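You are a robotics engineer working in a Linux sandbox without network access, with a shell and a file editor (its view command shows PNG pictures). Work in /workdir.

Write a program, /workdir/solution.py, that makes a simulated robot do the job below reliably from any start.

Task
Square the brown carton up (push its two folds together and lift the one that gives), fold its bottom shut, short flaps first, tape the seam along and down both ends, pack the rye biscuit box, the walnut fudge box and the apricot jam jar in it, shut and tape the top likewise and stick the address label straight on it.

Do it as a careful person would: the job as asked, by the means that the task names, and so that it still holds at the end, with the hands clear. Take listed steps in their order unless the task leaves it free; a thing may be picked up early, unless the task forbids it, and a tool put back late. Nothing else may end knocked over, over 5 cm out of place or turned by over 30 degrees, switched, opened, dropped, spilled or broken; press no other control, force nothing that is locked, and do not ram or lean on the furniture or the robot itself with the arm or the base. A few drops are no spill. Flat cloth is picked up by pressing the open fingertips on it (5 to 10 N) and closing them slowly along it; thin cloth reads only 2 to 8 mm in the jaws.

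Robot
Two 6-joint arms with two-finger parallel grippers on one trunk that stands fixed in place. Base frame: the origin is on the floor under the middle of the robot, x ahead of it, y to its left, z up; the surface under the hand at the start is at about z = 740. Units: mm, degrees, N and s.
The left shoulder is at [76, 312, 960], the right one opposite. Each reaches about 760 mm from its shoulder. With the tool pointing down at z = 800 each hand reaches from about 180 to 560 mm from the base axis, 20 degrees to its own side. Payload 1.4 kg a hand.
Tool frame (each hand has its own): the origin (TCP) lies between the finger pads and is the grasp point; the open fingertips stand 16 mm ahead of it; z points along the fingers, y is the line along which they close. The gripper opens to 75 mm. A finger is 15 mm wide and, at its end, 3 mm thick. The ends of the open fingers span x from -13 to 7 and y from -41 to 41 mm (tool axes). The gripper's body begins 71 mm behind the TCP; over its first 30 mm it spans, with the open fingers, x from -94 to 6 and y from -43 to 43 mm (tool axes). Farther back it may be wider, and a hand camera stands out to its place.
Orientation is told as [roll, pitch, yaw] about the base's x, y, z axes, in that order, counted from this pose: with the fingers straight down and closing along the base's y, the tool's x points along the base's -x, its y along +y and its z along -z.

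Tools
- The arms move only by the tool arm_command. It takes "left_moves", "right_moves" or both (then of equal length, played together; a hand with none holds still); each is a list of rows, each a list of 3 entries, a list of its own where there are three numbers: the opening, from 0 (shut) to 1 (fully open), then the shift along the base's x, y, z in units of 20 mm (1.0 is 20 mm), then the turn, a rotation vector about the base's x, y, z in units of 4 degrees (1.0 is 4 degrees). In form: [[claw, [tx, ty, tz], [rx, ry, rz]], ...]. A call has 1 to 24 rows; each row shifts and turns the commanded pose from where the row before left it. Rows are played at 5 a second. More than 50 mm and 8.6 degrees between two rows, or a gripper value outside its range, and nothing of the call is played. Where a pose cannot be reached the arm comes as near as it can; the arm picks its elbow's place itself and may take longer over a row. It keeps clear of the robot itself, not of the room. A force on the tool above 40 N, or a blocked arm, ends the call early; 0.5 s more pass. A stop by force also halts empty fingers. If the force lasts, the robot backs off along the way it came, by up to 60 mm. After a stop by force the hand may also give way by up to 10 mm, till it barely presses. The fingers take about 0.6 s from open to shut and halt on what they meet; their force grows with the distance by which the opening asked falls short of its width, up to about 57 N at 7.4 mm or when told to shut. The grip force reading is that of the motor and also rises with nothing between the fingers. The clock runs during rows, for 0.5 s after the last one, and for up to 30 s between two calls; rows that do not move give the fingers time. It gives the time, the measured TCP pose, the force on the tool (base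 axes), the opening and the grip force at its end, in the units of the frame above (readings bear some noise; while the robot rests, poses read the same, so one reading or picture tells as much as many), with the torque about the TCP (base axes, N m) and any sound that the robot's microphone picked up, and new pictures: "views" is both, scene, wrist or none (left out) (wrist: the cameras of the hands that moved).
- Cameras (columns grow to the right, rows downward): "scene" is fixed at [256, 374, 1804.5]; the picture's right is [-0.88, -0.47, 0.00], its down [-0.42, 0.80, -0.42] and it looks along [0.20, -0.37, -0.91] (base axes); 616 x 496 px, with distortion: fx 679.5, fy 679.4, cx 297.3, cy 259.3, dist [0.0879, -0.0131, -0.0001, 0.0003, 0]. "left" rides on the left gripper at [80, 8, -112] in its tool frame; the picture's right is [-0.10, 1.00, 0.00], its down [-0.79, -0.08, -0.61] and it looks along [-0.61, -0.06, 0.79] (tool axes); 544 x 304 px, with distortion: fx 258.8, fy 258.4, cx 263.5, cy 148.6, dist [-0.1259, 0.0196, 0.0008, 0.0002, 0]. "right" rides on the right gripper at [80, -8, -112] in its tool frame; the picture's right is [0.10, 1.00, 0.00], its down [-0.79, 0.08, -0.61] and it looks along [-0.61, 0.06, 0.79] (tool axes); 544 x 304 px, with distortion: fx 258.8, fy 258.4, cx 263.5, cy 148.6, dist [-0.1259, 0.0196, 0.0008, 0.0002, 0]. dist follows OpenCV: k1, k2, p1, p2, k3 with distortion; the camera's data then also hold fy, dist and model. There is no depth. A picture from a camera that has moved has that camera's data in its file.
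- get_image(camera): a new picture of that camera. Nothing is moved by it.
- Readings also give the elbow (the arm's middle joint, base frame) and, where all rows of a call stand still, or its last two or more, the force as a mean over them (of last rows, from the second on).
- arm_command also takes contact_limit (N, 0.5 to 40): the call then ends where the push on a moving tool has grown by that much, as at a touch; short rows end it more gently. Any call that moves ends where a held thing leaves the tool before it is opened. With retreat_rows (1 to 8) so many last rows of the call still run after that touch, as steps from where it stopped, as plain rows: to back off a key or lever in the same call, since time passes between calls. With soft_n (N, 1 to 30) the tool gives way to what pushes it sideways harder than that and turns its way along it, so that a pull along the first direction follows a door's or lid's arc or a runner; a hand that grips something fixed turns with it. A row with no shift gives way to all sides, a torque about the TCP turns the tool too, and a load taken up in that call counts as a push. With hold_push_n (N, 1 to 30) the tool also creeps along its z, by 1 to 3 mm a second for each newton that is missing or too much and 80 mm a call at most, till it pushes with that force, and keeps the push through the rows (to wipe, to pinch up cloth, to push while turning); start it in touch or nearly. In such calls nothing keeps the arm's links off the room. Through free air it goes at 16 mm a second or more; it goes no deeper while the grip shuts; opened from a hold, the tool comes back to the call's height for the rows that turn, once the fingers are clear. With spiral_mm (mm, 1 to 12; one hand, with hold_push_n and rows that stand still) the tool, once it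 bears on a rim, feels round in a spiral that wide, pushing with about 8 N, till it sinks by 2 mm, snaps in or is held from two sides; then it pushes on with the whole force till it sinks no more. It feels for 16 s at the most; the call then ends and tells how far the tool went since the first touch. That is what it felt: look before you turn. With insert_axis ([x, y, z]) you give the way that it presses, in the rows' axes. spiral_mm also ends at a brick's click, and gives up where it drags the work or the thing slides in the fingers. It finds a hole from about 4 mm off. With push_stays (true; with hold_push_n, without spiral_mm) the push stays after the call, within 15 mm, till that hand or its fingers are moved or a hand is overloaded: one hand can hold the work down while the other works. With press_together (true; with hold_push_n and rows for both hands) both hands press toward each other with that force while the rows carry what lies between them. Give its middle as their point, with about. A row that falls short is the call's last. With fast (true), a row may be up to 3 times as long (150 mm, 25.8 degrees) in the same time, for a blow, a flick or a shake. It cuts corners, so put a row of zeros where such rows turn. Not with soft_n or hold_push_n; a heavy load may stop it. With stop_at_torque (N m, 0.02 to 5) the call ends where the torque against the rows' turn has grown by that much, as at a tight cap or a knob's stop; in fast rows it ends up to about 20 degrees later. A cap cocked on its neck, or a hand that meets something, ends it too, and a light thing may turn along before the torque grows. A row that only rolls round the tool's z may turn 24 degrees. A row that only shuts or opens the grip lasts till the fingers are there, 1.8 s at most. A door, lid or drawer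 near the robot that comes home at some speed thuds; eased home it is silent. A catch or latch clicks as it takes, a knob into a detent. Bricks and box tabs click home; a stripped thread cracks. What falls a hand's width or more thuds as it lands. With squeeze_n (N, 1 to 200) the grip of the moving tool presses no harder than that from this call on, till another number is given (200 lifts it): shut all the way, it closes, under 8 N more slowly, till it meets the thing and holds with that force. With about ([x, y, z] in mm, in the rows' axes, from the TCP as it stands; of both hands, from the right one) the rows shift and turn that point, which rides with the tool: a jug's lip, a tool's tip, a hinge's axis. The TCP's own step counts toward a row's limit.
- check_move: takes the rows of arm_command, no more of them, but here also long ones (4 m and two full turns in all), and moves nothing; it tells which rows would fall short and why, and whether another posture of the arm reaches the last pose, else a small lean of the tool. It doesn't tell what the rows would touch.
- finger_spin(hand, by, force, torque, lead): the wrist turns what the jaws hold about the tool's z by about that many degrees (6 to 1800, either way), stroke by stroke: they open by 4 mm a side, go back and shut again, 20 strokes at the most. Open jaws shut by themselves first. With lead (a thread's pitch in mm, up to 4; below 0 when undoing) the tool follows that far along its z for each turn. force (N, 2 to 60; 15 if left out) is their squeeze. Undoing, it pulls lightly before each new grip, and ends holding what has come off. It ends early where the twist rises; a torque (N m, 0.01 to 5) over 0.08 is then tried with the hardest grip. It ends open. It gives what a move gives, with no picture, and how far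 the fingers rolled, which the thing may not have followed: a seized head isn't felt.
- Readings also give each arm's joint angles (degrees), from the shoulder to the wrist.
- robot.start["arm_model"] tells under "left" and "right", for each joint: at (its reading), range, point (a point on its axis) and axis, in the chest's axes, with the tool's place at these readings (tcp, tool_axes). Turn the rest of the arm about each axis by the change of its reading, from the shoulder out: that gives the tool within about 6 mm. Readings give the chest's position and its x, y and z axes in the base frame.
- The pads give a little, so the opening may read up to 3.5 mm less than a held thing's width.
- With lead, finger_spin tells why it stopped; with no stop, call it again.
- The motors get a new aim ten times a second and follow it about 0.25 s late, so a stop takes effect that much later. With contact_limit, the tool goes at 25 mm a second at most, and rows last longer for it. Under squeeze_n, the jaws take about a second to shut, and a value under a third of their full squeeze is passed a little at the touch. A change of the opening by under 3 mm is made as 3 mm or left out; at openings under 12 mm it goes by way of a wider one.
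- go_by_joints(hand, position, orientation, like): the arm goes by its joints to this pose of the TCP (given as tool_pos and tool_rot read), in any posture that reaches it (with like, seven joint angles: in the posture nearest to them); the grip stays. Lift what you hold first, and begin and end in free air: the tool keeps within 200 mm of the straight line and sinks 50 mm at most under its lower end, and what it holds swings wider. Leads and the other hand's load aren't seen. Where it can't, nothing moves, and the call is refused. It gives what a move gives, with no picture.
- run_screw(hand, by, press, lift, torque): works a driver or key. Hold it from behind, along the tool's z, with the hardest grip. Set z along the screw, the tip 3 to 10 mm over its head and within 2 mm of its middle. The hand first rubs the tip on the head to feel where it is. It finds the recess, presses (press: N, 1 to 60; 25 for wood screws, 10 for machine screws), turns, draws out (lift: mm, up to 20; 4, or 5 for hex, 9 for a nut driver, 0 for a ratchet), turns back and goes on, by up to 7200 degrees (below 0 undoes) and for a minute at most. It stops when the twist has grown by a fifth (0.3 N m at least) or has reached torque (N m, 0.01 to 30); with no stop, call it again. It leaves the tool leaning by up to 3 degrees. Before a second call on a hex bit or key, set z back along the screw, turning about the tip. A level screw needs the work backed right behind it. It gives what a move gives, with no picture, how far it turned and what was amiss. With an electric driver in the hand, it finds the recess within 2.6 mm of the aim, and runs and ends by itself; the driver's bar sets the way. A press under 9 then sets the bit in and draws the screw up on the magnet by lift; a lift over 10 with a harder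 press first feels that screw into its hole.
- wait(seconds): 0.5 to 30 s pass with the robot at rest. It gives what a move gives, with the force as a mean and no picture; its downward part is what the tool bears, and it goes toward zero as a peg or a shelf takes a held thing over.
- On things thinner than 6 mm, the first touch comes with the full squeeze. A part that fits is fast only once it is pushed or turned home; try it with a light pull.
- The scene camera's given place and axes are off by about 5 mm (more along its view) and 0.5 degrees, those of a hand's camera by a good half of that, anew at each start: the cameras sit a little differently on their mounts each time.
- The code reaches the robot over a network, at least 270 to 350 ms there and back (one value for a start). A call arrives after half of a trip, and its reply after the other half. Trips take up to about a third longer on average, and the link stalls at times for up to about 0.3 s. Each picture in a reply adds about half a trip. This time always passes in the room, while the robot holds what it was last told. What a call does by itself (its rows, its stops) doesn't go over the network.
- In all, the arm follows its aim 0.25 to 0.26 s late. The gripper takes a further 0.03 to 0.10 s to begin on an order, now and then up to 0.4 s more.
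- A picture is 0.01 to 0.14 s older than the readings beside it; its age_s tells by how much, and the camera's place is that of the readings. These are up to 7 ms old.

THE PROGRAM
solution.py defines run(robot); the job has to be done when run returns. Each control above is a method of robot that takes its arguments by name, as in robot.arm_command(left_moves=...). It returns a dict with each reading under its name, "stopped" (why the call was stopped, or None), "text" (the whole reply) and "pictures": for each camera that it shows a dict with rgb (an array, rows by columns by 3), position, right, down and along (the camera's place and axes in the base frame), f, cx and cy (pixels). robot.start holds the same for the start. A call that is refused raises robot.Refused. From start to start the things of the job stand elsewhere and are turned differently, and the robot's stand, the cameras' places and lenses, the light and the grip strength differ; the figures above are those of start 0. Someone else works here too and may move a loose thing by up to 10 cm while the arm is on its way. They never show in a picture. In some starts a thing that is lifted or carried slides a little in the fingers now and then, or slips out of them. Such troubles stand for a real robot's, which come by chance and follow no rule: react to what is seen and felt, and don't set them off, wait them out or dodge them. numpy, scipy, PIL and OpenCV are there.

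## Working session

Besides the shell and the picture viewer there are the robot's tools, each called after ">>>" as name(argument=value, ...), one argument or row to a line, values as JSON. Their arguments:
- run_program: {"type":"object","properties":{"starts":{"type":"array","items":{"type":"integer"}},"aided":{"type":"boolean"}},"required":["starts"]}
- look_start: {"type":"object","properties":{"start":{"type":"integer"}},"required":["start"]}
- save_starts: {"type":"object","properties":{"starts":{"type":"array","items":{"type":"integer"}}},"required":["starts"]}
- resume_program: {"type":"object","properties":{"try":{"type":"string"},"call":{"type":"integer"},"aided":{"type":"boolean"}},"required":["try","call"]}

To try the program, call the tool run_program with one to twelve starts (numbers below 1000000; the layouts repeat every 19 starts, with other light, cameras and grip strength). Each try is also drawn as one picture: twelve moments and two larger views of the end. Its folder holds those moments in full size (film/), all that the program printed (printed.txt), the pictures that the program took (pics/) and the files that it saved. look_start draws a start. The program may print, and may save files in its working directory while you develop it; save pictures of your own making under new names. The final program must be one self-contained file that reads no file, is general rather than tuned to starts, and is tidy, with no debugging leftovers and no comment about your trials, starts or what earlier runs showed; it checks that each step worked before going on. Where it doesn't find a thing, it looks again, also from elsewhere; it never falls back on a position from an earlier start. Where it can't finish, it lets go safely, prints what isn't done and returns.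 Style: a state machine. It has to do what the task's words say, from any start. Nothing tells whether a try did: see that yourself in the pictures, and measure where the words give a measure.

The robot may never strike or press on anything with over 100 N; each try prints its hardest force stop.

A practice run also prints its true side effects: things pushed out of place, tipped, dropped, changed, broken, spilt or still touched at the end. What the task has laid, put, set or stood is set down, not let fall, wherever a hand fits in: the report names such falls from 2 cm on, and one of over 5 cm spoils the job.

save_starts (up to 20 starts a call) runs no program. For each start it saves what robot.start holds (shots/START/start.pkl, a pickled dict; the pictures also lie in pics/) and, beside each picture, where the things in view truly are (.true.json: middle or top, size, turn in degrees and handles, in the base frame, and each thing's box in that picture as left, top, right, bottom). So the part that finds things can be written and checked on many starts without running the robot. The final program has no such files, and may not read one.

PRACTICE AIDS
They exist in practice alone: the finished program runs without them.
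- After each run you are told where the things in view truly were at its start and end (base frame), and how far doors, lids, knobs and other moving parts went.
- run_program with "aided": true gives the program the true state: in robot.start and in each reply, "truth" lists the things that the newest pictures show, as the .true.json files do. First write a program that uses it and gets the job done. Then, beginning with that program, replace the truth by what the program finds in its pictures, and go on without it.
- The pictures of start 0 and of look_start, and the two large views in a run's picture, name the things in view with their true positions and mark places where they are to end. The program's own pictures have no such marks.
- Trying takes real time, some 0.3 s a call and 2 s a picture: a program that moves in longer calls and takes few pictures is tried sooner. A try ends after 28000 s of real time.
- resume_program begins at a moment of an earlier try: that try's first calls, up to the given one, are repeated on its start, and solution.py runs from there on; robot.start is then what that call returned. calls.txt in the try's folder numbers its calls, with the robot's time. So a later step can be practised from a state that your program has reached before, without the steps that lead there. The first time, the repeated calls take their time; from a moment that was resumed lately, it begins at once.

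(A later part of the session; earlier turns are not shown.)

View /workdir/v/a.png

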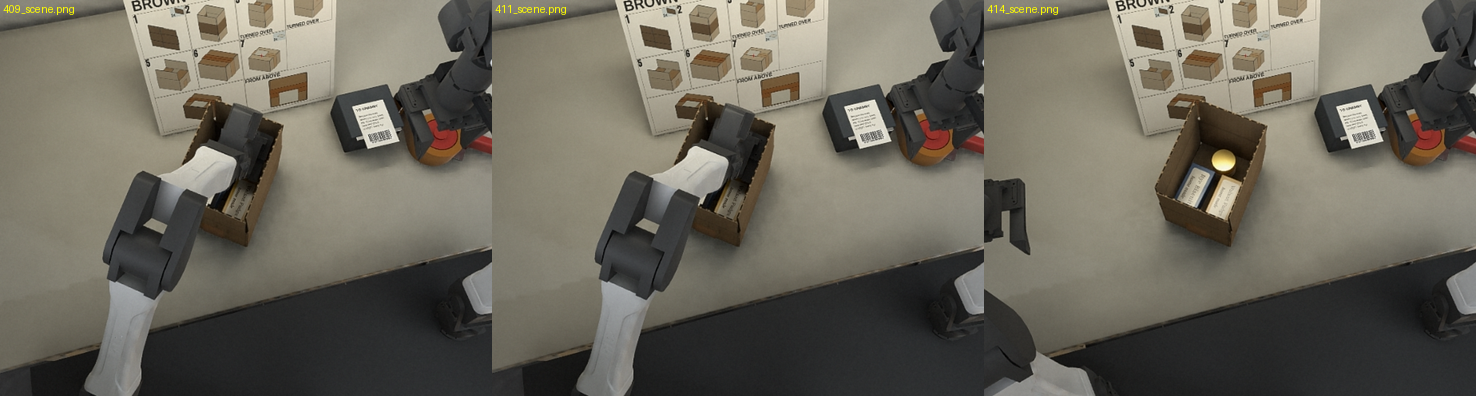

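```bash
cd /workdir/runs; for r in 044 047 048 053; do echo "#### $r"; tail -n +3 ${r}_start7/solution.py; cut -c1-170 ${r}_start7/printed.txt | head -40; done
```

```text
#### 044
def run(robot):
    b=Bot(robot); b.verb=200
    b.img(); C,a,th=box(b); C[2]=918; d=rot(Z,-90)@a; print(C,a,th)
    N={'left':a,'right':-a}; H={h:C+101*N[h]-SIDE[h]*d*12 for h in HANDS}
    def P(h,A,off=3,r=56):
        n=N[h]; t=U(np.cross(Z,n)); t*=np.sign(t[0]); R=lean(-Z-n*np.tan(np.radians(np.interp(A,[0,30,90],[48,42,15])))+.3*t)
        if h=='right' and abs(a[0])>.5: R=lean(-Z-n*np.tan(np.radians(np.interp(A,[0,30,90],[48,42,15])))+.6*t)
        return tip(arc(H[h],n,A,r,off),R,0)
    for h in HANDS:
        for A in (0,60,125): print(h,A,ik(h,*P(h,A)[:2]))
    b.swing(left=P('left',0,40),right=P('right',0,35)); b.go(right=P('right',0,20),left=P('left',0,20)); b.img()
    b.go(right=P('right',0),left=P('left',0),v=5); b.img(); b.angles()
    for a0,a1 in ((0,15),(15,30),(30,60),(60,90),(90,110),(110,125),(125,135)):
        b.path(**{h:[P(h,a) for a in np.arange(a0,a1+1,5)] for h in HANDS},v=10); b.show(a1); b.img(); b.angles()
    b.path(**{h:[P(h,a) for a in np.arange(125,40,-15)] for h in HANDS}); b.go(**{h:P(h,0,25) for h in HANDS}); b.img(); b.angles()
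[342.8   2.9 918. ] [-0.  1. -0.] 84.4
left 0 [ 11.8  -4.7 121.1  35.3  48.2  22.8]
left 60 [ 30.7   0.8 112.9  37.8  75.   34.6]
left 125 [ 37.2   9.  113.8  35.3  88.7  37.5]
right 0 [ 11.5   2.9 113.6  37.1  47.1  22. ]
right 60 [ 28.8   7.  106.4  39.2  73.2  33. ]
right 125 [ 35.   14.1 107.6  36.6  87.1  35.6]
     bbf=1 btf=1 bw=96 fbf=0 ftf=1 lbf=0 ltf=0 lw=84 rbf=0 rtf=0 rw=84 (267,9,869,-89,90)
[7] 15 |l (322,108,982) e(-3,5,-2) F(-2,2,0) g0 |r (355,-101,981) e(2,-4,-3) F(-2,-3,-1) g0
     bbf=1 btf=1 bw=101 fbf=0 ftf=1 lbf=8 ltf=0 lw=79 rbf=7 rtf=0 rw=79 (265,3,869,-78,90)
[9] 30 |l (322,97,976) e(-3,8,-4) F(-3,7,2) g0 |r (354,-90,977) e(1,-7,-3) F(-2,-6,3) g0
     bbf=-1 bw=101 fbf=-2 ftf=1 lbf=20 ltf=0 lw=79 rbf=20 rtf=0 rw=79 (265,3,869,-77,90)
[11] 60 |l (323,74,964) e(-3,10,2) F(-2,10,13) g0 |r (353,-66,964) e(2,-8,1) F(-4,-8,8) g0
     bbf=-12 btf=1 bw=102 fbf=-12 ftf=0 lbf=50 ltf=0 lw=78 rbf=51 rtf=0 rw=78 (264,2,869,-76,90)
[13] 90 |l (341,64,948) e(15,12,12) F(2,11,24) g0 |r (368,-53,948) e(17,-7,12) F(0,-10,22) g0
     bbf=-21 btf=16 bw=100 fbf=-20 lbf=67 ltf=0 lw=80 rbf=68 rtf=-0 rw=80 (284,1,867,-76,90)
[15] 110 |l (331,54,922) e(6,0,6) F(1,0,4) g0 |r (354,-48,919) e(3,1,3) F(2,0,5) g0
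     bbf=-4 bw=93 fbf=-7 ftf=-0 lbf=114 ltf=1 lw=87 rbf=111 rtf=-1 rw=87 (272,-12,869,-76,90)
[17] 125 |l (345,53,916) e(20,-7,13) F(0,1,14) g0 |r (355,-48,907) e(4,6,4) F(1,1,3) g0
     bbf=-7 bw=92 fbf=-7 ftf=-3 lbf=116 ltf=1 lw=88 rbf=122 rtf=-1 rw=88 (278,-11,869,-76,91)
[19] 135 |l (352,54,913) e(27,-12,17) F(-1,0,15) g0 |r (355,-53,900) e(3,8,4) F(3,2,5) g0
     bbf=-7 bw=92 fbf=-7 ftf=-3 lbf=118 ltf=1 lw=88 rbf=129 rtf=-1 rw=88 (283,-12,869,-76,91)
     bbf=-4 btf=5 bw=93 fbf=-7 ftf=-1 lbf=68 ltf=1 lw=87 rbf=72 rtf=-1 rw=87 (270,-11,869,-75,90)
#### 047
def run(robot):
    b=Bot(robot); b.verb=200
    b.img(); b.angles(); C,a,th=box(b); d=rot(Z,-90)@a; print(C,a,th)
    N={'left':d,'right':-d}; H={h:C+77*N[h] for h in HANDS}
    def P(h,A,off=3,r=56):
        n=N[h]; t=-a; R=lean(-Z-n*np.tan(np.radians(np.interp(A,[0,30,90],[55 if h=='left' else 62,50,30])))+(.6 if h=='left' else .2)*t)
        return tip(arc(H[h],n,A,r,off),R,0)
    RB=rot(d,6)@fork(d,20,1); B=lambda z:tip(C+d*30+Z*z,RB,1)
    if RB[:,2]@a>0: RB=rot(d,-6)@fork(d,20,1)
    print(ik('left',*B(0)[:2]),ik('left',*B(60)[:2]))
    up=tip(C+d*30+Z*95+a*40,rot(d,25 if (rot(d,25)@-Z)@a<0 else -25)@fork(d,20,1),1)
    b.swing(left=up,right=P('right',0,35)); b.mv('left',*B(35),v=15); b.img('left'); b.mv('left',*B(-8),v=8); b.show(); b.img(); b.angles()
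    b.go(right=P('right',0),v=8)
    for a0,a1 in ((0,15),(15,30),(30,50)):
        b.path(right=[P('right',a) for a in np.arange(a0,a1+1,5)],v=10); b.show(a1); b.img(); b.angles()
    b.path(left=[B(35),up]); b.swing(left=P('left',0,45)); b.img(); b.angles()
    for a0,a1 in ((50,70),(70,90),(90,100)):
        b.path(right=[P('right',a) for a in np.arange(a0,a1+1,5)],v=10); b.show(a1); b.img(); b.angles()
    b.go(left=P('left',0),v=8)
    for a0,a1 in ((0,30),(30,60),(60,90),(90,100)):
        b.path(left=[P('left',a) for a in np.arange(a0,a1+1,5)],v=10); b.show(a1); b.img(); b.angles()
    b.path(**{h:[P(h,a) for a in (80,60,40,20)] for h in HANDS}); b.img(); b.angles()
     bbf=2 bw=90 fbf=-7 ftf=-3 lbf=68 lw=90 rbf=72 rw=90 (371,-97,869,-32,90)
[411.8 -32.9 922. ] [-0.8  0.5 -0. ] 89.5
[ 37.6  41.8  56.5  73.7  70.7 -84.1] [ 37.6  48.8  29.9  93.3  70.7 -84.1]
[5]  |l (429,0,930) e(0,2,2) F(2,-1,4) g75 |r (341,-141,985) e(-3,-2,-1) F(0,-1,1) g0
     bbf=0 btf=6 bw=92 fbf=-7 lbf=102 ltf=1 lw=88 rbf=95 rtf=-1 rw=88 (370,-97,869,-32,90)
[8] 15 |l (431,2,930) e(2,3,1) F(2,0,4) g75 |r (364,-101,983) e(-5,-2,-3) F(-3,-4,-1) g0
     bbf=0 btf=6 bw=93 fbf=-2 lbf=104 ltf=1 lw=87 rbf=97 rtf=-1 rw=87 (372,-90,876,-32,93)
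[10] 30 |l (432,3,930) e(3,5,1) F(2,0,3) g75 |r (372,-90,979) e(-4,-4,-3) F(-4,-3,-1) g0
     bbf=0 btf=6 bw=93 fbf=-2 lbf=105 ltf=1 lw=87 rbf=99 rtf=-1 rw=87 (377,-84,883,-32,96)
[12] 50 |l (434,4,930) e(4,5,1) F(2,0,3) g75 |r (380,-77,968) e(-5,-5,-4) F(-4,-3,-1) g0
     bbf=0 btf=9 bw=93 fbf=-3 ftf=-3 lbf=107 lw=87 rbf=101 rtf=-1 rw=87 (383,-74,889,-32,99)
     bbf=0 btf=7 bw=93 fbf=-4 ftf=-3 lbf=68 ltf=1 lw=87 rbf=77 rw=87 (410,-44,908,-25,109)
[17] 70 |l (486,84,985) e(7,0,-2) F(4,0,2) g0 |r (390,-62,958) e(-1,-1,1) F(-2,-2,-1) g0
     bbf=0 bw=93 fbf=-4 ftf=-3 lbf=68 ltf=1 lw=87 rbf=77 rtf=-1 rw=87 (410,-44,909,-25,109)
[19] 90 |l (486,84,985) e(7,0,-2) F(3,0,1) g0 |r (394,-56,941) e(-1,-1,2) F(-2,0,0) g0
     bbf=0 bw=93 fbf=-4 ftf=-3 lbf=68 ltf=1 lw=87 rbf=77 rtf=-1 rw=87 (410,-44,909,-25,109)
[21] 100 |l (486,84,985) e(7,0,-2) F(3,0,1) g0 |r (392,-57,930) e(-2,-1,1) F(0,0,2) g0
     bbf=0 bw=93 fbf=-4 ftf=-3 lbf=68 ltf=1 lw=87 rbf=77 rtf=-1 rw=87 (410,-44,909,-25,109)
[24] 30 |l (445,24,985) e(4,0,3) F(6,0,5) g0 |r (391,-61,927) e(-3,-5,-2) F(0,-1,1) g0
     bbf=3 bw=92 fbf=-4 ftf=-3 lbf=68 ltf=1 lw=88 rbf=72 rtf=-1 rw=88 (406,-61,897,-24,103)
[26] 60 |l (437,3,977) e(10,-1,13) F(6,5,16) g0 |r (389,-66,925) e(-5,-10,-4) F(1,-2,-1) g0
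     bbf=8 bw=90 fbf=2 ftf=-3 lbf=68 ltf=1 lw=90 rbf=72 rtf=-1 rw=90 (414,-71,883,-19,96)
[28] 90 |l (440,-6,961) e(19,-1,24) F(3,11,25) g0 |r (385,-70,922) e(-9,-14,-7) F(-3,-7,0) g0
     bbf=8 btf=18 bw=90 fbf=7 ftf=-3 lbf=68 ltf=1 lw=90 rbf=72 rw=90 (413,-74,869,-19,91)
  [30] note ['stopped in row 3 (left hand): the force on the tool passed its limit at 42 N (the readings are from after the stop); the commanded pose is now the measured 
[30] STOP stopped in row 3 (left hand): the force on the tool passed its limit at 42 N (the readings are from after the stop); the commanded pose is now the mea |l (443,-
#### 048
def run(robot):
    b=Bot(robot); b.verb=200
    b.img(); b.angles(); C,a,th=box(b); d=rot(Z,-90)@a; T=np.degrees(np.arctan2(a[1],a[0])); print(C,T,th)
    RB=frame(dirn(T-90,72),y=a); B=lambda z,o=0:tip(C-d*(32+o)+Z*z,RB,1)
    def P(A,back=0,g=0,pit=18,dz=0):
        H=C+77*d; M=rot(np.cross(Z,-d),A); R=M@frame(dirn(T+180,pit),y=d); return H+a*(92+back)+M@Z*54+Z*dz,R,g
    b.swing(left=P(0,50,.6),right=tip(C-d*30+Z*100,frame(dirn(T-90,60),y=a),1)); b.img('left')
    b.go(left=P(0,0,.6),right=B(40),v=12); b.img('left'); b.jaw('left',0); b.show(); b.img(); b.angles()
    b.go(right=B(-10),v=8); b.show(); b.img(); b.angles()
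    for a0,a1 in ((0,15),(15,30),(30,42)):
        b.path(left=[P(x,dz=-6) for x in np.arange(a0,a1+1,3)],v=10); b.show(a1); b.img(); b.angles()
    b.path(right=[B(40),tip(C-d*50+Z*100,frame(dirn(T-90,60),y=a),1)],v=15); b.img(); b.angles()
    for a0,a1 in ((42,57),(57,72)):
        b.path(left=[P(x,dz=-6) for x in np.arange(a0,a1+1,3)],v=10); b.show(a1); b.img(); b.angles()
     bbf=2 bw=90 fbf=-7 ftf=-3 lbf=68 lw=90 rbf=72 rw=90 (371,-97,869,-32,90)
[411.8 -32.9 922. ] 148.0 89.5
[6]  |l (374,82,974) e(0,1,-2) F(-1,0,0) g3 |r (390,-64,979) e(-2,0,2) F(-1,-2,0) g75
     bbf=4 btf=6 bw=91 fbf=-7 ftf=-3 lbf=68 ltf=1 lw=89 rbf=72 rtf=-1 rw=89 (368,-89,869,-35,90)
[8]  |l (374,82,974) e(0,1,-2) F(-2,-1,1) g3 |r (390,-65,930) e(-2,-1,3) F(0,0,4) g75
     bbf=4 btf=6 bw=91 fbf=-7 ftf=-3 lbf=97 ltf=1 lw=89 rbf=96 rtf=-1 rw=89 (368,-89,869,-35,90)
[10] 15 |l (369,69,970) e(2,0,2) F(1,1,3) g3 |r (391,-66,929) e(-2,-2,2) F(-3,-2,2) g75
     bbf=19 btf=6 bw=93 fbf=-7 ftf=-2 lbf=98 ltf=1 lw=87 rbf=97 rtf=-1 rw=87 (367,-90,869,-35,90)
[12] 30 |l (362,58,966) e(2,0,3) F(0,0,3) g3 |r (391,-68,929) e(-1,-3,2) F(-3,-1,1) g75
     bbf=34 bw=93 fbf=-7 ftf=-1 lbf=99 ltf=1 lw=87 rbf=97 rtf=-1 rw=87 (367,-92,870,-34,90)
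[14] 42 |l (357,53,959) e(1,2,3) F(-1,4,1) g3 |r (391,-68,929) e(-1,-4,2) F(-2,-2,2) g75
     bbf=46 bw=93 fbf=-7 ftf=-1 lbf=99 ltf=1 lw=87 rbf=97 rtf=-1 rw=87 (367,-93,870,-34,90)
     bbf=46 bw=93 fbf=-7 ftf=-1 lbf=84 ltf=1 lw=87 rbf=89 rtf=-1 rw=87 (367,-94,869,-34,89)
[18] 57 |l (353,43,952) e(2,0,6) F(0,2,4) g3 |r (379,-83,1035) e(-2,-1,-1) F(2,2,1) g75
     bbf=59 bw=93 fbf=-7 ftf=-1 lbf=86 ltf=1 lw=87 rbf=89 rtf=-1 rw=87 (368,-100,869,-35,88)
[20] 72 |l (348,38,940) e(1,1,7) F(0,0,4) g3 |r (379,-83,1035) e(-2,-1,-1) F(2,2,1) g75
     bbf=75 bw=93 fbf=-7 ftf=-0 lbf=88 ltf=1 lw=87 rbf=89 rtf=-1 rw=87 (367,-102,869,-34,88)
#### 053
def run(robot):
    b=Bot(robot); b.verb=200; b.grip['right']=1; S=Trim(b)
    C=V(411.8,-32.9,922); T=148; a=az(T); d=rot(Z,-90)@a
    def P(sg,A,back=0,g=0,pit=18,dz=0,r=54):
        M=rot(np.cross(Z,-d*sg),A); R=M@frame(dirn(T+180,pit),y=d); return C+77*d*sg+a*92+M@Z*r+Z*dz-R[:,2]*back,R,g
    def K(A,off=3,r=60):
        R=frame(dirn(T-90,np.interp(A,[0,30,90],[30,38,45])),y=a); return tip(arc(C-77*d+a*0,-d,A,r,off),R,0)
    def L(A,off=3,r=58,ln=20,g=0):
        R=rot(np.cross(Z,d),ln)@frame(dirn(T+180,76),y=d); return tip(arc(C+77*d+a*25,d,A,r,off),R,g)
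    for A in (35,90): print(Q('left',*L(A)),Q('right',*K(A)),apart(hand('left',*L(A)),hand('right',*K(A))))
    b.path(left=[P(1,x,dz=-4) for x in (72,55,40)],right=[tip(C-d*110+Z*110,K(0)[1],0),tip(C-d*115+Z*80,K(0)[1],0),K(0,30)],v=20); b.jaw('left',.3); b.go(left=P(1,40,45,.3),v=20)
    C,a,d,T=where(b); C[2]=922
    b.go(left=(b.cmd['left'][0]+Z*60,None,0)); b.swing(left=L(30,35)); S.path(left=[L(35,12)],right=[K(0,12)],v=10); S.path(left=[L(38)],right=[K(0)],v=8); where(b)
    S.path(left=[L(x) for x in (50,60,70)],right=[K(0)],v=8); b.show(); where(b)
    S.path(left=[L(80),L(92,-6)],right=[K(0)],v=8); b.show(); where(b)
    for A in (8,16,30,45,65,94):
        S.path(left=[L(92,-6)],right=[K(A)],v=6); b.show(A); where(b)
(30,38,54,74,70,3)m14 (26,-5,121,18,66,-21)m54 body/finger:73
(34,36,67,61,71,7)m27 (30,6,116,16,71,-20)m59 body/finger:8
     bbf=39 btf=5 bw=92 fbf=-7 ftf=-0 lbf=83 ltf=1 lw=88 rbf=88 rw=88 (360,-95,869,-35,90)
     bbf=41 btf=5 bw=93 fbf=-3 ftf=-0 lbf=83 ltf=1 lw=87 rbf=88 rw=87 (360,-94,870,-35,90)
[10]  |l (401,8,954) e(2,2,-6) F(6,1,6) g0 |r (352,-112,987) e(-2,-1,-3) F(-3,-3,-1) g0
     bbf=76 btf=6 bw=93 fbf=-1 ftf=-0 lbf=88 ltf=1 lw=87 rbf=89 rw=87 (360,-95,869,-35,90)
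[12]  |l (393,-2,939) e(-2,-2,10) F(1,6,24) g0 |r (352,-112,987) e(-2,-2,-3) F(-4,-2,0) g0
     bbf=90 btf=-2 bw=93 fbf=10 ftf=7 lbf=90 ltf=1 lw=87 rbf=90 rtf=-1 (354,-103,868,-35,90)
[14] 8 |l (395,-1,939) e(-3,-4,11) F(1,7,23) g0 |r (356,-107,985) e(-3,-4,-5) F(-5,-4,-2) g0
     bbf=90 btf=-1 bw=93 fbf=14 ftf=6 lbf=90 ltf=1 lw=87 rbf=90 rtf=-1 (355,-102,869,-35,90)
[16] 16 |l (396,2,938) e(-3,-4,10) F(1,7,24) g0 |r (361,-100,983) e(-4,-6,-6) F(-5,-6,0) g0
     bbf=90 btf=1 bw=93 fbf=20 ftf=4 lbf=90 ltf=1 lw=87 rbf=90 rtf=-1 (356,-100,869,-35,90)
[18] 30 |l (397,2,939) e(-3,-4,10) F(1,7,24) g0 |r (370,-88,979) e(-5,-8,-6) F(-4,-6,2) g0
     bbf=90 btf=1 bw=93 fbf=35 ftf=4 lbf=90 ltf=1 lw=87 rbf=90 rtf=-1 (357,-100,869,-35,90)
[20] 45 |l (397,2,939) e(-3,-4,10) F(1,8,24) g0 |r (377,-77,970) e(-6,-10,-7) F(-4,-7,3) g0
     bbf=90 btf=2 bw=93 fbf=52 ftf=3 lbf=90 ltf=1 lw=87 rbf=90 rtf=-1 (357,-99,869,-35,90)
[22] 65 |l (396,2,939) e(-3,-4,10) F(1,7,23) g0 |r (388,-60,959) e(-3,-5,-2) F(-3,-4,3) g0
     bbf=90 btf=1 bw=93 fbf=74 ftf=4 lbf=90 ltf=1 lw=87 rbf=90 (356,-100,869,-35,90)
[24] 94 |l (394,-2,939) e(-6,-8,11) F(1,6,23) g0 |r (398,-47,941) e(5,5,9) F(-2,-1,4) g0
     bbf=90 btf=-2 bw=93 fbf=89 ftf=7 lbf=90 ltf=1 lw=87 rbf=90 (354,-104,868,-35,90)
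```

```bash
cd /workdir/runs; for r in 049 050 051 052; do echo "#### $r"; tail -n +4 ${r}_start7/solution.py | cut -c1-220; cut -c1-150 ${r}_start7/printed.txt | tail -14; done
```

```text
#### 049
    b=Bot(robot); b.verb=200; b.grip['right']=1
    C=V(411.8,-32.9,922); T=148; a=az(T); d=rot(Z,-90)@a
    def P(A,back=0,g=0,pit=18,dz=0):
        H=C+77*d; M=rot(np.cross(Z,-d),A); R=M@frame(dirn(T+180,pit),y=d); return H+a*(92+back)+M@Z*54+Z*dz,R,g
    def K(A,off=3,r=56):
        R=frame(dirn(T-90,np.interp(A,[0,30,90],[35,42,70])),y=a); return tip(arc(C-77*d-a*20,-d,A,r,off),R,0)
    b.path(left=[P(x,dz=-8) for x in (72,60,48,36)],right=[tip(C-d*110+Z*110,K(0)[1],0),tip(C-d*115+Z*80,K(0)[1],0),K(0,30)],v=15); b.img(); b.angles()
    b.go(right=K(0),v=8)
    for a0,a1 in ((0,30),(30,60),(60,95)):
        b.path(right=[K(x) for x in np.arange(a0,a1+1,5)],v=10); b.show(a1); b.img(); b.angles()
    b.jaw('left',.25); b.go(left=P(36,45,.25),v=15); b.img(); b.angles()
    RH=frame(dirn(T+180,55),y=d); Hd=lambda z,s=70:tip(C+a*s+Z*z,RH,1)
    b.go(left=Hd(85,110)); b.go(left=Hd(70)); b.img('left'); b.go(left=Hd(-4),v=8); b.show(); b.img(); b.angles()
    b.go(right=tip(C-d*60+Z*80,K(60)[1],.7)); b.img(); b.angles()
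    b.swing(right=(V(300,-472,880),D,.7))
    b.mv('right',V(300,-472,768),v=12); b.jaw('right',0)
    c=V(424,-447,0); b.by('right',V(0,0,20),v=10)
    b.path(right=[(c+rot(Z,x)@(V(300,-472,788)-c),rot(Z,x)@D) for x in range(0,56,5)]); b.by('right',V(0,0,-20),v=6); b.jaw('right',.7); b.by('right',V(0,0,90)); b.img(); g=b.T['red tape gun']
    Rg=rot(Z,g['yaw']); o=V(*g['centre'])+Rg@V(141.5,-50.5,0)
    R=Rg@rot(Z,-180)@D; p=o+Rg@V(-175,33.5,-5)
    b.path(right=[(p+V(0,0,90),Rg@rot(Z,x)@D) for x in (-60,-120,-180)],w=8)
    b.mv('right',p,v=12); b.jaw('right',0); b.by('right',V(0,0,170),v=15)
    W=tool(a,C-a*150+Z*30,0); b.swing(right=W); b.img(); b.img('left'); b.show(); print(b.T['red tape gun']); b.angles()
     bbf=44 btf=5 bw=92 fbf=-7 ftf=-0 lbf=84 ltf=1 lw=88 rbf=88 rw=88 (364,-97,869,-36,90)
[4] 30 |l (362,63,958) e(5,9,0) F(3,1,-1) g3 |r (389,-104,978) e(-6,-7,-5) F(-5,-5,0) g0
     bbf=52 btf=5 bw=93 fbf=-0 ftf=-0 lbf=85 ltf=1 lw=87 rbf=89 rw=87 (373,-87,887,-33,97)
[6] 60 |l (363,70,956) e(5,16,-2) F(5,3,0) g3 |r (397,-90,962) e(-11,-14,-4) F(-5,-8,1) g0
     bbf=55 btf=11 bw=92 fbf=6 ftf=-0 lbf=86 ltf=1 lw=88 rbf=89 rw=88 (381,-79,890,-30,99)
[8] 95 |l (364,73,956) e(6,18,-2) F(4,4,-1) g3 |r (401,-86,939) e(-14,-20,4) F(-5,-9,9) g0
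     bbf=48 btf=18 bw=91 fbf=30 ftf=-1 lbf=86 ltf=1 lw=89 rbf=88 rw=89 (389,-74,870,-29,91)
     bbf=47 btf=7 bw=91 fbf=16 ftf=-2 lbf=86 ltf=1 lw=89 rbf=88 rw=89 (423,-42,869,-1,90)
[16]  |l (348,4,931) e(3,-5,0) F(-1,-2,6) g75 |r (416,-67,938) e(1,-1,3) F(0,-1,2) g0
     bbf=56 bw=91 fbf=12 ftf=-2 lbf=102 ltf=1 lw=89 rbf=88 rtf=-1 rw=89 (435,-12,869,3,91)
     bbf=39 bw=91 fbf=12 ftf=-1 lbf=102 ltf=1 lw=89 rbf=87 rtf=-1 rw=89 (435,-13,869,3,90)
[36]  |l (349,5,928) e(5,-4,-3) F(0,0,2) g75 |r (569,-128,1112) e(-1,-2,-15) F(4,0,-3) g22
{'name': 'red tape gun', 'centre': [584.0, -138.0, 1075.0], 'size': [307.0, 125.0, 58.0], 'yaw': 133.0, 'tilt': 91, 'foot_top_z': [916.0, 1234.0], 'ha
     bbf=39 bw=91 fbf=12 ftf=-2 lbf=105 ltf=1 lw=89 rbf=87 rtf=-1 rw=89 (434,-12,869,3,90)
#### 050
    b=Bot(robot); b.verb=200; b.grip['right']=1
    C=V(411.8,-32.9,922); T=148; a=az(T); d=rot(Z,-90)@a
    def P(sg,A,back=0,g=0,pit=18,dz=0,r=54):
        M=rot(np.cross(Z,-d*sg),A); R=M@frame(dirn(T+180,pit),y=d); return C+77*d*sg+a*92+M@Z*r+Z*dz-R[:,2]*back,R,g
    def K(A,off=3,r=56):
        R=frame(dirn(T-90,np.interp(A,[0,30,90],[35,42,70])),y=a); return tip(arc(C-77*d-a*25,-d,A,r,off),R,0)
    b.path(left=[P(1,x,dz=-4) for x in (72,55,38)],right=[tip(C-d*110+Z*110-a*40,K(50)[1],0)],v=20); b.jaw('left',.4); b.go(left=P(1,38,45,.4),v=20)
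    b.go(left=P(-1,-5,45,.6,25)); b.img('left'); b.go(left=P(-1,-5,0,.6,25),v=12); b.jaw('left',0); b.img(); b.angles()
    for a0,a1 in ((0,25),(25,52)):
        b.path(left=[P(-1,x,0,0,25,-6) for x in np.arange(a0,a1+1,3)],v=10); b.show(a1); b.img(); b.angles()
    b.go(right=K(52,30)); b.go(right=K(52,-3),v=8); b.show(); b.jaw('left',.35); b.img(); b.angles(); b.go(left=P(-1,52,45,.35,25),v=15); b.img(); b.angles()
    b.path(right=[K(x,-3) for x in np.arange(55,96,5)],v=10); b.show(); b.img(); b.angles()
    RH=frame(dirn(T+180,55),y=d); Hd=lambda z,s=70,o=8:tip(C+a*s+Z*z+d*o,RH,1)
    b.go(left=Hd(85,110)); b.go(left=Hd(70)); b.img('left'); b.path(left=[Hd(20),Hd(-4,70,0)],v=8); b.show(); b.img(); b.angles()
    b.go(right=tip(C-d*60+Z*80,K(60)[1],.7)); b.img(); b.angles()
     bbf=38 bw=92 fbf=-9 lbf=83 ltf=1 lw=88 rbf=88 rtf=-1 rw=88 (367,-86,869,-39,85)
[9] 25 |l (309,-33,969) e(5,-2,3) F(0,0,6) g3 |r (382,-157,1044) e(0,-1,0) F(0,0,1) g0
     bbf=34 btf=5 bw=91 fbf=14 ftf=2 lbf=83 ltf=1 lw=89 rbf=87 rtf=-1 (373,-83,869,-38,90)
[11] 52 |l (318,-18,960) e(2,-5,11) F(-1,2,9) g3 |r (382,-157,1044) e(0,-1,0) F(0,0,1) g0
     bbf=30 btf=5 bw=90 fbf=45 ftf=1 lbf=86 ltf=1 lw=90 rbf=87 rtf=-1 (372,-84,871,-39,90)
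[14]  |l (319,-17,960) e(4,-4,11) F(1,2,8) g3 |r (413,-80,973) e(2,1,6) F(-1,-2,5) g0
     bbf=31 btf=8 bw=90 fbf=34 ftf=-3 lbf=88 ltf=1 lw=90 rbf=85 rtf=-1 (383,-71,869,-37,90)
     bbf=31 btf=6 bw=90 fbf=26 ftf=-3 lbf=84 ltf=1 lw=90 rbf=85 rtf=-1 (381,-60,869,-36,90)
[19]  |l (289,20,961) e(0,-1,-6) F(1,-1,-1) g27 |r (421,-68,935) e(2,1,6) F(2,1,9) g0
     bbf=31 btf=7 bw=90 fbf=25 ftf=-4 lbf=84 lw=90 rbf=85 rtf=-1 (400,-43,869,-31,90)
[24]  |l (348,12,932) e(3,3,1) F(-5,8,18) g75 |r (421,-70,935) e(2,-1,5) F(0,-2,10) g0
     bbf=31 bw=90 fbf=27 ftf=-3 lbf=99 ltf=1 lw=90 rbf=85 rtf=-1 rw=90 (400,-45,869,-31,90)
  [26] note ['stopped in row 4 (left hand): the arm was blocked (hand on something outside); the commanded pose is now the measured one']
[26] STOP stopped in row 4 (left hand): the arm was blocked (hand on something outside); the commanded pose is now the measured one |l (348,10,934) e(
#### 051
    b=Bot(robot); b.verb=200; b.grip['right']=1; S=Trim(b)
    C=V(411.8,-32.9,922); T=148; a=az(T); d=rot(Z,-90)@a
    def P(sg,A,back=0,g=0,pit=18,dz=0,r=54):
        M=rot(np.cross(Z,-d*sg),A); R=M@frame(dirn(T+180,pit),y=d); return C+77*d*sg+a*92+M@Z*r+Z*dz-R[:,2]*back,R,g
    def K(A,off=3,r=58):
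        R=frame(dirn(T-90,np.interp(A,[0,30,90],[40,48,70])),y=a); return tip(arc(C-77*d+a*20,-d,A,r,off),R,0)
    L=P(1,45,dz=-8)
    b.path(left=[P(1,x,dz=-8) for x in (72,60,45)],right=[tip(C-d*110+Z*110,K(0)[1],0),tip(C-d*115+Z*80,K(0)[1],0),K(0,30)],v=15); b.img(); b.angles()
    S.path(left=[L],right=[K(0,10)],v=8); S.path(left=[L],right=[K(0)],v=8)
    for A in (4,8,14,22,32,45,60,75,95):
        S.path(left=[L],right=[K(A)],v=6); b.show(A); b.img(); b.angles()
    b.go(left=L,right=K(96)); b.jaw('left',.35); b.go(left=P(1,45,45,.35),v=15); b.img(); b.angles()
    RH=frame(dirn(T+180,55),y=d); Hd=lambda z,s=75,o=8:tip(C+a*s+Z*z+d*o,RH,1)
    b.path(left=[Hd(85,130)],right=[tip(arc(C-77*d-a*30,-d,96,58,3),K(96)[1])]); b.go(left=Hd(70)); b.img('left'); b.path(left=[Hd(20),Hd(-4,75,0)],v=8); b.show(); b.img(); b.angles()
    b.go(right=tip(C-d*60-a*40+Z*80,K(60)[1],0)); b.img(); b.angles()
[13] 32 |l (355,55,952) e(5,17,0) F(4,8,0) g3 |r (359,-80,974) e(-13,-17,-10) F(-7,-8,1) g0
     bbf=61 btf=8 bw=92 fbf=9 ftf=-0 lbf=87 ltf=1 lw=88 rbf=89 rtf=-1 (378,-90,884,-30,96)
[15] 45 |l (355,58,951) e(6,25,-1) F(4,10,0) g3 |r (362,-74,966) e(-19,-27,-12) F(-8,-11,1) g0
     bbf=62 btf=11 bw=92 fbf=10 ftf=-1 lbf=87 ltf=1 lw=88 rbf=89 rtf=-1 (384,-86,884,-28,96)
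[17] 60 |l (355,58,950) e(6,32,-2) F(3,13,1) g3 |r (368,-68,958) e(-24,-38,-9) F(-7,-13,3) g0
     bbf=61 btf=17 bw=92 fbf=22 ftf=-1 lbf=87 ltf=1 lw=88 rbf=89 rtf=-1 (390,-82,876,-26,93)
[19] 75 |l (355,55,950) e(5,34,-2) F(2,14,0) g3 |r (368,-68,951) e(-27,-44,-3) F(-9,-14,7) g0
     bbf=59 btf=16 bw=92 fbf=31 ftf=-2 lbf=88 ltf=1 lw=88 rbf=89 (393,-83,871,-25,91)
[21] 95 |l (355,56,950) e(5,34,-3) F(1,15,0) g3 |r (364,-68,940) e(-32,-49,5) F(-8,-14,14) g0
     bbf=58 btf=6 bw=93 fbf=40 ftf=-6 lbf=88 ltf=1 lw=87 rbf=89 (394,-81,869,-25,90)
     bbf=54 btf=6 bw=91 fbf=27 ftf=-3 lbf=87 ltf=1 lw=89 rbf=88 rtf=-1 (423,-39,869,-6,90)
[30]  |l (344,7,930) e(4,-5,-1) F(0,0,4) g75 |r (425,-67,936) e(1,2,2) F(-2,0,0) g0
     bbf=39 bw=91 fbf=17 ftf=-1 lbf=105 ltf=1 lw=89 rbf=87 rtf=-1 rw=89 (432,-25,869,-5,90)
     bbf=39 bw=91 fbf=17 ftf=-1 lbf=105 ltf=1 lw=89 rbf=87 rtf=-1 rw=89 (432,-25,869,-5,90)
#### 052
    b=Bot(robot); b.verb=200; b.grip['right']=1
    C=V(411.8,-32.9,922); T=148; a=az(T); d=rot(Z,-90)@a
    def P(sg,A,back=0,g=0,pit=18,dz=0,r=54):
        M=rot(np.cross(Z,-d*sg),A); R=M@frame(dirn(T+180,pit),y=d); return C+77*d*sg+a*92+M@Z*r+Z*dz-R[:,2]*back,R,g
    b.path(left=[P(1,x,dz=-4) for x in (72,55,40)],right=[tip(C-d*110+Z*110-a*40,frame(dirn(T-90,50),y=a),0)],v=20); b.jaw('left',.3); b.go(left=P(1,40,45,.3),v=20)
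    b.go(left=P(-1,-5,45,.6,20)); b.go(left=P(-1,-5,0,.6,20),v=12); b.jaw('left',0); where(b)
    for a0,a1 in ((0,27),(27,54),(54,78)):
        b.path(left=[P(-1,x,0,0,20,-6) for x in np.arange(a0,a1+1,3)],v=10); b.show(a1); where(b)
    b.path(left=[P(-1,x,0,0,20,-3) for x in (60,42)]); b.jaw('left',.3); b.go(left=P(-1,42,45,.3,20),v=15)
    C,a,d,T=where(b); C[2]=922
    RH=frame(dirn(T+180,55),y=d); Hd=lambda z,s=75:tip(C+a*s+Z*z,RH,1)
    b.go(left=Hd(85,130)); b.go(left=Hd(70)); b.img('left'); b.path(left=[Hd(20),Hd(-6)],v=8); b.show(); C,a,d,T=where(b)
    b.swing(right=(V(300,-472,880),D,.7))
    b.mv('right',V(300,-472,768),v=12); b.jaw('right',0)
    c=V(424,-447,0); b.by('right',V(0,0,20),v=10)
    b.path(right=[(c+rot(Z,x)@(V(300,-472,788)-c),rot(Z,x)@D) for x in range(0,56,5)]); b.by('right',V(0,0,-20),v=6); b.jaw('right',.7); b.by('right',V(0,0,90)); b.img(); g=b.T['red tape gun']
    Rg=rot(Z,g['yaw']); o=V(*g['centre'])+Rg@V(141.5,-50.5,0)
    R=Rg@rot(Z,-180)@D; p=o+Rg@V(-175,33.5,-5)
    b.path(right=[(p+V(0,0,90),Rg@rot(Z,x)@D) for x in (-60,-120,-180)],w=8)
    b.mv('right',p,v=12); b.jaw('right',0); b.by('right',V(0,0,170),v=15)
    W=tool(a,C-a*150+Z*30,0); b.swing(right=W); b.img('left'); b.show(); print(where(b),b.T['red tape gun'])
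     bbf=38 btf=5 bw=93 fbf=-9 ftf=-1 lbf=82 ltf=1 lw=87 rbf=88 rw=87 (367,-85,869,-38,85)
[8] 27 |l (309,-31,970) e(3,-2,6) F(0,1,6) g3 |r (382,-157,1044) e(0,-1,0) F(1,0,0) g0
     bbf=31 btf=6 bw=91 fbf=17 ftf=1 lbf=83 ltf=1 lw=89 rbf=86 rtf=-1 (372,-81,870,-38,90)
[10] 54 |l (318,-16,961) e(2,-3,13) F(-1,2,9) g3 |r (382,-157,1044) e(0,-1,0) F(2,0,1) g0
     bbf=30 btf=6 bw=90 fbf=46 ftf=1 lbf=86 ltf=1 lw=90 rbf=87 rtf=-1 (372,-82,871,-38,90)
  LIMIT left [321.   -4.7 927.2] [-85.8 -11.3  37.6] [ 37.7  23.7 160.3 -89.8  76.1  77.7]
```

```bash
cd /workdir/runs; for r in 054 055 056 057 058; do echo "#### $r"; tail -n +4 ${r}_start7/solution.py | cut -c1-260; cut -c1-150 ${r}_start7/printed.txt | tail -7; done
```

```text
#### 054
    b=Bot(robot); b.verb=200
    C,a,d,T=where(b); C[2]=922
    RH=frame(dirn(T+180,62),y=d); Hd=lambda z,s=75:tip(C+a*s+Z*z,RH,1)
    b.go(left=(b.pos('left')+Z*10+a*10,None,0),right=(b.pos('right')-Z*7-a*25,None,0),v=8); b.go(left=Hd(16),v=10); b.go(left=Hd(-6),v=5); b.show(); where(b)
    b.by('right',Z*60-d*40); b.swing(right=(V(300,-472,880),D,.7)); C,a,d,T=where(b); C[2]=922
    b.mv('right',V(300,-472,768),v=12); b.jaw('right',0)
    c=V(424,-447,0); b.by('right',V(0,0,20),v=10)
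    b.path(right=[(c+rot(Z,x)@(V(300,-472,788)-c),rot(Z,x)@D) for x in range(0,56,5)]); b.by('right',V(0,0,-20),v=6); b.jaw('right',.7); b.by('right',V(0,0,90)); b.img(); g=b.T['red tape gun']
    Rg=rot(Z,g['yaw']); o=V(*g['centre'])+Rg@V(141.5,-50.5,0)
    R=Rg@rot(Z,-180)@D; p=o+Rg@V(-175,33.5,-5)
    b.path(right=[(p+V(0,0,90),Rg@rot(Z,x)@D) for x in (-60,-120,-180)],w=8)
    b.mv('right',p,v=12); b.jaw('right',0); b.by('right',V(0,0,170),v=15)
    W=tool(a,C-a*150+Z*30,0); b.swing(right=W); b.img('left'); b.show(); print(where(b),b.T['red tape gun'],b.last['right_tool_rot'],to_rpy(W[1]))
     bbf=90 btf=-2 bw=93 fbf=89 ftf=7 lbf=90 ltf=1 lw=87 rbf=90 (354,-104,868,-35,90)
  [3] note ['stopped in row 6 (right hand): the force on the tool passed its limit at 42 N (the readings are from after the stop) (hand on the other a
[3] STOP stopped in row 6 (right hand): the force on the tool passed its limit at 42 N (the readings are from after the stop) (hand on the other arm);
#### 055
    b=Bot(robot); b.verb=200
    C,a,d,T=where(b); C[2]=922
    RH=frame(dirn(T+180,62),y=d); Hd=lambda z,s=75:tip(C+a*s+Z*z,RH,1)
    b.go(left=(b.pos('left')+Z*10+a*10,None,0),right=(b.pos('right')-Z*5-a*12-d*8,None,0),v=8); b.go(left=(Hd(14,80)[0]+d*22,RH,0),v=10); b.go(left=Hd(14,80),v=6); b.go(left=Hd(-6),v=5); b.show(); where(b)
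    b.by('right',Z*60-d*40); b.swing(right=(V(300,-472,880),D,.7)); C,a,d,T=where(b); C[2]=922
    b.mv('right',V(300,-472,768),v=12); b.jaw('right',0)
    c=V(424,-447,0); b.by('right',V(0,0,20),v=10)
    b.path(right=[(c+rot(Z,x)@(V(300,-472,788)-c),rot(Z,x)@D) for x in range(0,56,5)]); b.by('right',V(0,0,-20),v=6); b.jaw('right',.7); b.by('right',V(0,0,90)); b.img(); g=b.T['red tape gun']
    Rg=rot(Z,g['yaw']); o=V(*g['centre'])+Rg@V(141.5,-50.5,0)
    R=Rg@rot(Z,-180)@D; p=o+Rg@V(-175,33.5,-5)
    b.path(right=[(p+V(0,0,90),Rg@rot(Z,x)@D) for x in (-60,-120,-180)],w=8)
    b.mv('right',p,v=12); b.jaw('right',0); b.by('right',V(0,0,170),v=15)
    W=tool(a,C-a*150+Z*30,0); b.swing(right=W); b.img('left'); b.show(); print(where(b),b.T['red tape gun'],b.last['right_tool_rot'],to_rpy(W[1]))
     bbf=90 btf=-2 bw=93 fbf=89 lbf=90 ltf=1 lw=87 (354,-104,868,-35,90)
  [5] note ['stopped in row 5 (left hand): the force on the tool passed its limit at 40 N (the readings are from after the stop) (hand on the other ar
[5] STOP stopped in row 5 (left hand): the force on the tool passed its limit at 40 N (the readings are from after the stop) (hand on the other arm); 
#### 056
    b=Bot(robot); b.verb=200
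    C,a,d,T=where(b); C[2]=922
    RH=frame(dirn(T+180,42),y=d); Hd=lambda z,s=75:tip(C+a*s+Z*z,RH,1)
    b.by('right',Z*10-d*12,v=8); b.by('right',-a*40,v=10); b.by('right',-Z*18,v=6); b.go(left=(b.pos('left')+Z*10+a*10,None,0),v=8); b.go(left=(Hd(14,80)[0]+d*22,RH,0),v=10); b.go(left=Hd(14,80),v=6); b.go(left=Hd(-6),v=5); b.show(); where(b)
    b.by('right',Z*60-d*40); b.swing(right=(V(300,-472,880),D,.7)); C,a,d,T=where(b); C[2]=922
    b.mv('right',V(300,-472,768),v=12); b.jaw('right',0)
    c=V(424,-447,0); b.by('right',V(0,0,20),v=10)
    b.path(right=[(c+rot(Z,x)@(V(300,-472,788)-c),rot(Z,x)@D) for x in range(0,56,5)]); b.by('right',V(0,0,-20),v=6); b.jaw('right',.7); b.by('right',V(0,0,90)); b.img(); g=b.T['red tape gun']
    Rg=rot(Z,g['yaw']); o=V(*g['centre'])+Rg@V(141.5,-50.5,0)
    R=Rg@rot(Z,-180)@D; p=o+Rg@V(-175,33.5,-5)
    b.path(right=[(p+V(0,0,90),Rg@rot(Z,x)@D) for x in (-60,-120,-180)],w=8)
    b.mv('right',p,v=12); b.jaw('right',0); b.by('right',V(0,0,170),v=15)
    W=tool(a,C-a*150+Z*30,0); b.swing(right=W); b.img('left'); b.show(); print(where(b),b.T['red tape gun'],b.last['right_tool_rot'],to_rpy(W[1]))
  [6] hands 16 apart in row 0/6
[8]  |l (358,-7,945) e(29,-13,18) F(0,5,15) g74 |r (432,-75,940) e(7,5,6) F(0,0,5) g0
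     bbf=90 btf=-7 bw=88 fbf=78 lbf=90 ltf=1 lw=92 rbf=90 (326,-119,865,-40,89)
     bbf=90 btf=-5 bw=88 fbf=78 lbf=90 ltf=1 lw=92 rbf=90 (326,-119,865,-40,89)
[26]  |l (359,-8,945) e(30,-14,18) F(2,3,13) g75 |r (511,-176,1106) e(-5,-3,-22) F(5,-1,-3) g22
     bbf=90 bw=88 fbf=78 lbf=90 ltf=1 lw=92 rbf=90 rw=92 (326,-120,865,-40,89)
(array([372.4, -59.8, 918. ]), array([-0.8,  0.6, -0. ]), array([0.6, 0.8, 0. ]), np.float64(140.0)) {'name': 'red tape gun', 'centre': [518.0, -193.0
#### 057
    b=Bot(robot); b.verb=200
    C,a,d,T=where(b); C[2]=922
    RH=frame(dirn(T+180,58),y=d); Hd=lambda z,s=80,o=0:tip(C+a*s+Z*z+d*o,RH,1)
    b.by('right',Z*10-d*15,v=8); b.by('right',-a*40,v=10); b.by('right',-Z*30,v=6); b.by('left',Z*60+d*20+a*20,v=15); b.go(left=(Hd(70,90,15)[0],RH,0)); C,a,d,T=where(b); C[2]=922; b.show()
    b.go(left=Hd(65,85,8),hold=2); b.img('left'); b.path(left=[Hd(25,85,6),Hd(-6,85)],v=8); b.show(); where(b)
    b.by('right',Z*70-d*40); b.swing(right=(V(300,-472,880),D,.7)); C,a,d,T=where(b); C[2]=922
    b.mv('right',V(300,-472,768),v=12); b.jaw('right',0)
    c=V(424,-447,0); b.by('right',V(0,0,20),v=10)
    b.path(right=[(c+rot(Z,x)@(V(300,-472,788)-c),rot(Z,x)@D) for x in range(0,56,5)]); b.by('right',V(0,0,-20),v=6); b.jaw('right',.7); b.by('right',V(0,0,90)); b.img(); g=b.T['red tape gun']
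    Rg=rot(Z,g['yaw']); o=V(*g['centre'])+Rg@V(141.5,-50.5,0)
    R=Rg@rot(Z,-180)@D; p=o+Rg@V(-175,33.5,-5)
    b.path(right=[(p+V(0,0,90),Rg@rot(Z,x)@D) for x in (-60,-120,-180)],w=8)
    b.mv('right',p,v=12); b.jaw('right',0); b.by('right',V(0,0,170),v=15)
    W=tool(a,C-a*150+Z*30,0); b.swing(right=W); M=np.c_[a,d,Z]
    for k in range(3):
        b.img(); o,Rg=roller(b); print((o-C)@M,rv(Rg@G(a,0).T)@M); p,R=b.cmd['right']; dR=G(a,0)@Rg.T
        b.mv('right',C-a*140-Z*45+dR@(p-o),dR@R,v=15)
    b.img(); o,Rg=roller(b); print((o-C)@M,rv(Rg@G(a,0).T)@M); b.show(); print(b.cmd['right'][0],to_rpy(b.cmd['right'][1]))
    def st(tag):
        b.img(); print(tag,I((roller(b)[0]-C)@M),I(rv(roller(b)[1]@G(a,0).T)@M),'F',I(b.F('right')@M),I(b.F('left')@M),[k for k in b.fresh if 'tape' in k and 'gun' not in k]); b.angles()
    for k in (20,15,15,15): b.by('right',a*k,v=5); st('in')
    for k in (20,20,15): b.by('right',Z*k,v=5); st('up')
    b.by('right',-a*70+Z*10,v=8); st('off')
     bbf=90 btf=-2 bw=93 fbf=89 lbf=90 ltf=1 lw=87 (354,-104,868,-35,90)
  [2] hands 9 apart in row 0/3
  [3] hands 20 apart in row 0/4
     bbf=90 btf=-3 bw=92 fbf=78 lbf=90 ltf=1 lw=88 rbf=90 (349,-110,868,-35,89)
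[7]  |l (332,31,988) e(4,6,-18) F(2,-1,-1) g0 |r (438,-70,939) e(15,12,17) F(0,2,9) g0
  [10] note ['stopped in row 10 (left hand): the force on the tool passed its limit at 52 N (the readings are from after the stop); the commanded pose
[10] STOP stopped in row 10 (left hand): the force on the tool passed its limit at 52 N (the readings are from after the stop); the commanded pose is 
#### 058
    b=Bot(robot); b.verb=200; b.grip['right']=0; b.grip['left']=1
    C,a,d,T=where(b); C[2]=922; M=np.c_[a,d,Z]
    for k in range(3):
        b.img(); o,Rg=roller(b); print((o-C)@M,rv(Rg@G(a,0).T)@M); p,R=b.cmd['right']; dR=G(a,0)@Rg.T
        b.mv('right',C-a*140-Z*45+dR@(p-o),dR@R,v=15)
    def st(tag):
        b.img(); print(b.n,tag,I((roller(b)[0]-C)@M),I(rv(roller(b)[1]@G(a,0).T)@M),'F',I(b.F('right')@M),I(b.F('left')@M),[k for k in b.fresh if 'tape' in k and 'gun' not in k]); b.angles()
    st('')
    for k in (20,15,15,15): b.by('right',a*k,v=5); st('in')
    for k in (20,20,15): b.by('right',Z*k,v=5); st('up')
    b.by('right',-a*70+Z*10,v=8); st('off')
     bbf=90 btf=-5 bw=88 fbf=78 lbf=90 ltf=1 lw=92 rbf=90 rw=92 (326,-120,865,-40,89)
20 up (-117,7,0) (-1,-8,-3) F (-4,-1,-5) (0,3,13) []
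     bbf=90 btf=-5 bw=88 fbf=78 lbf=90 ltf=1 lw=92 rbf=90 rw=92 (326,-120,865,-40,89)
22 up (-111,0,5) (0,-7,-3) F (-4,1,-10) (1,2,14) []
     bbf=90 btf=-3 bw=88 fbf=77 lbf=90 ltf=2 lw=92 rbf=90 (322,-121,865,-41,89)
24 off (-147,7,21) (-1,-1,0) F (3,-2,-5) (0,3,12) []
     bbf=90 btf=-3 bw=88 fbf=77 lbf=90 ltf=2 lw=92 rbf=90 rw=92 (322,-121,865,-41,89)
```

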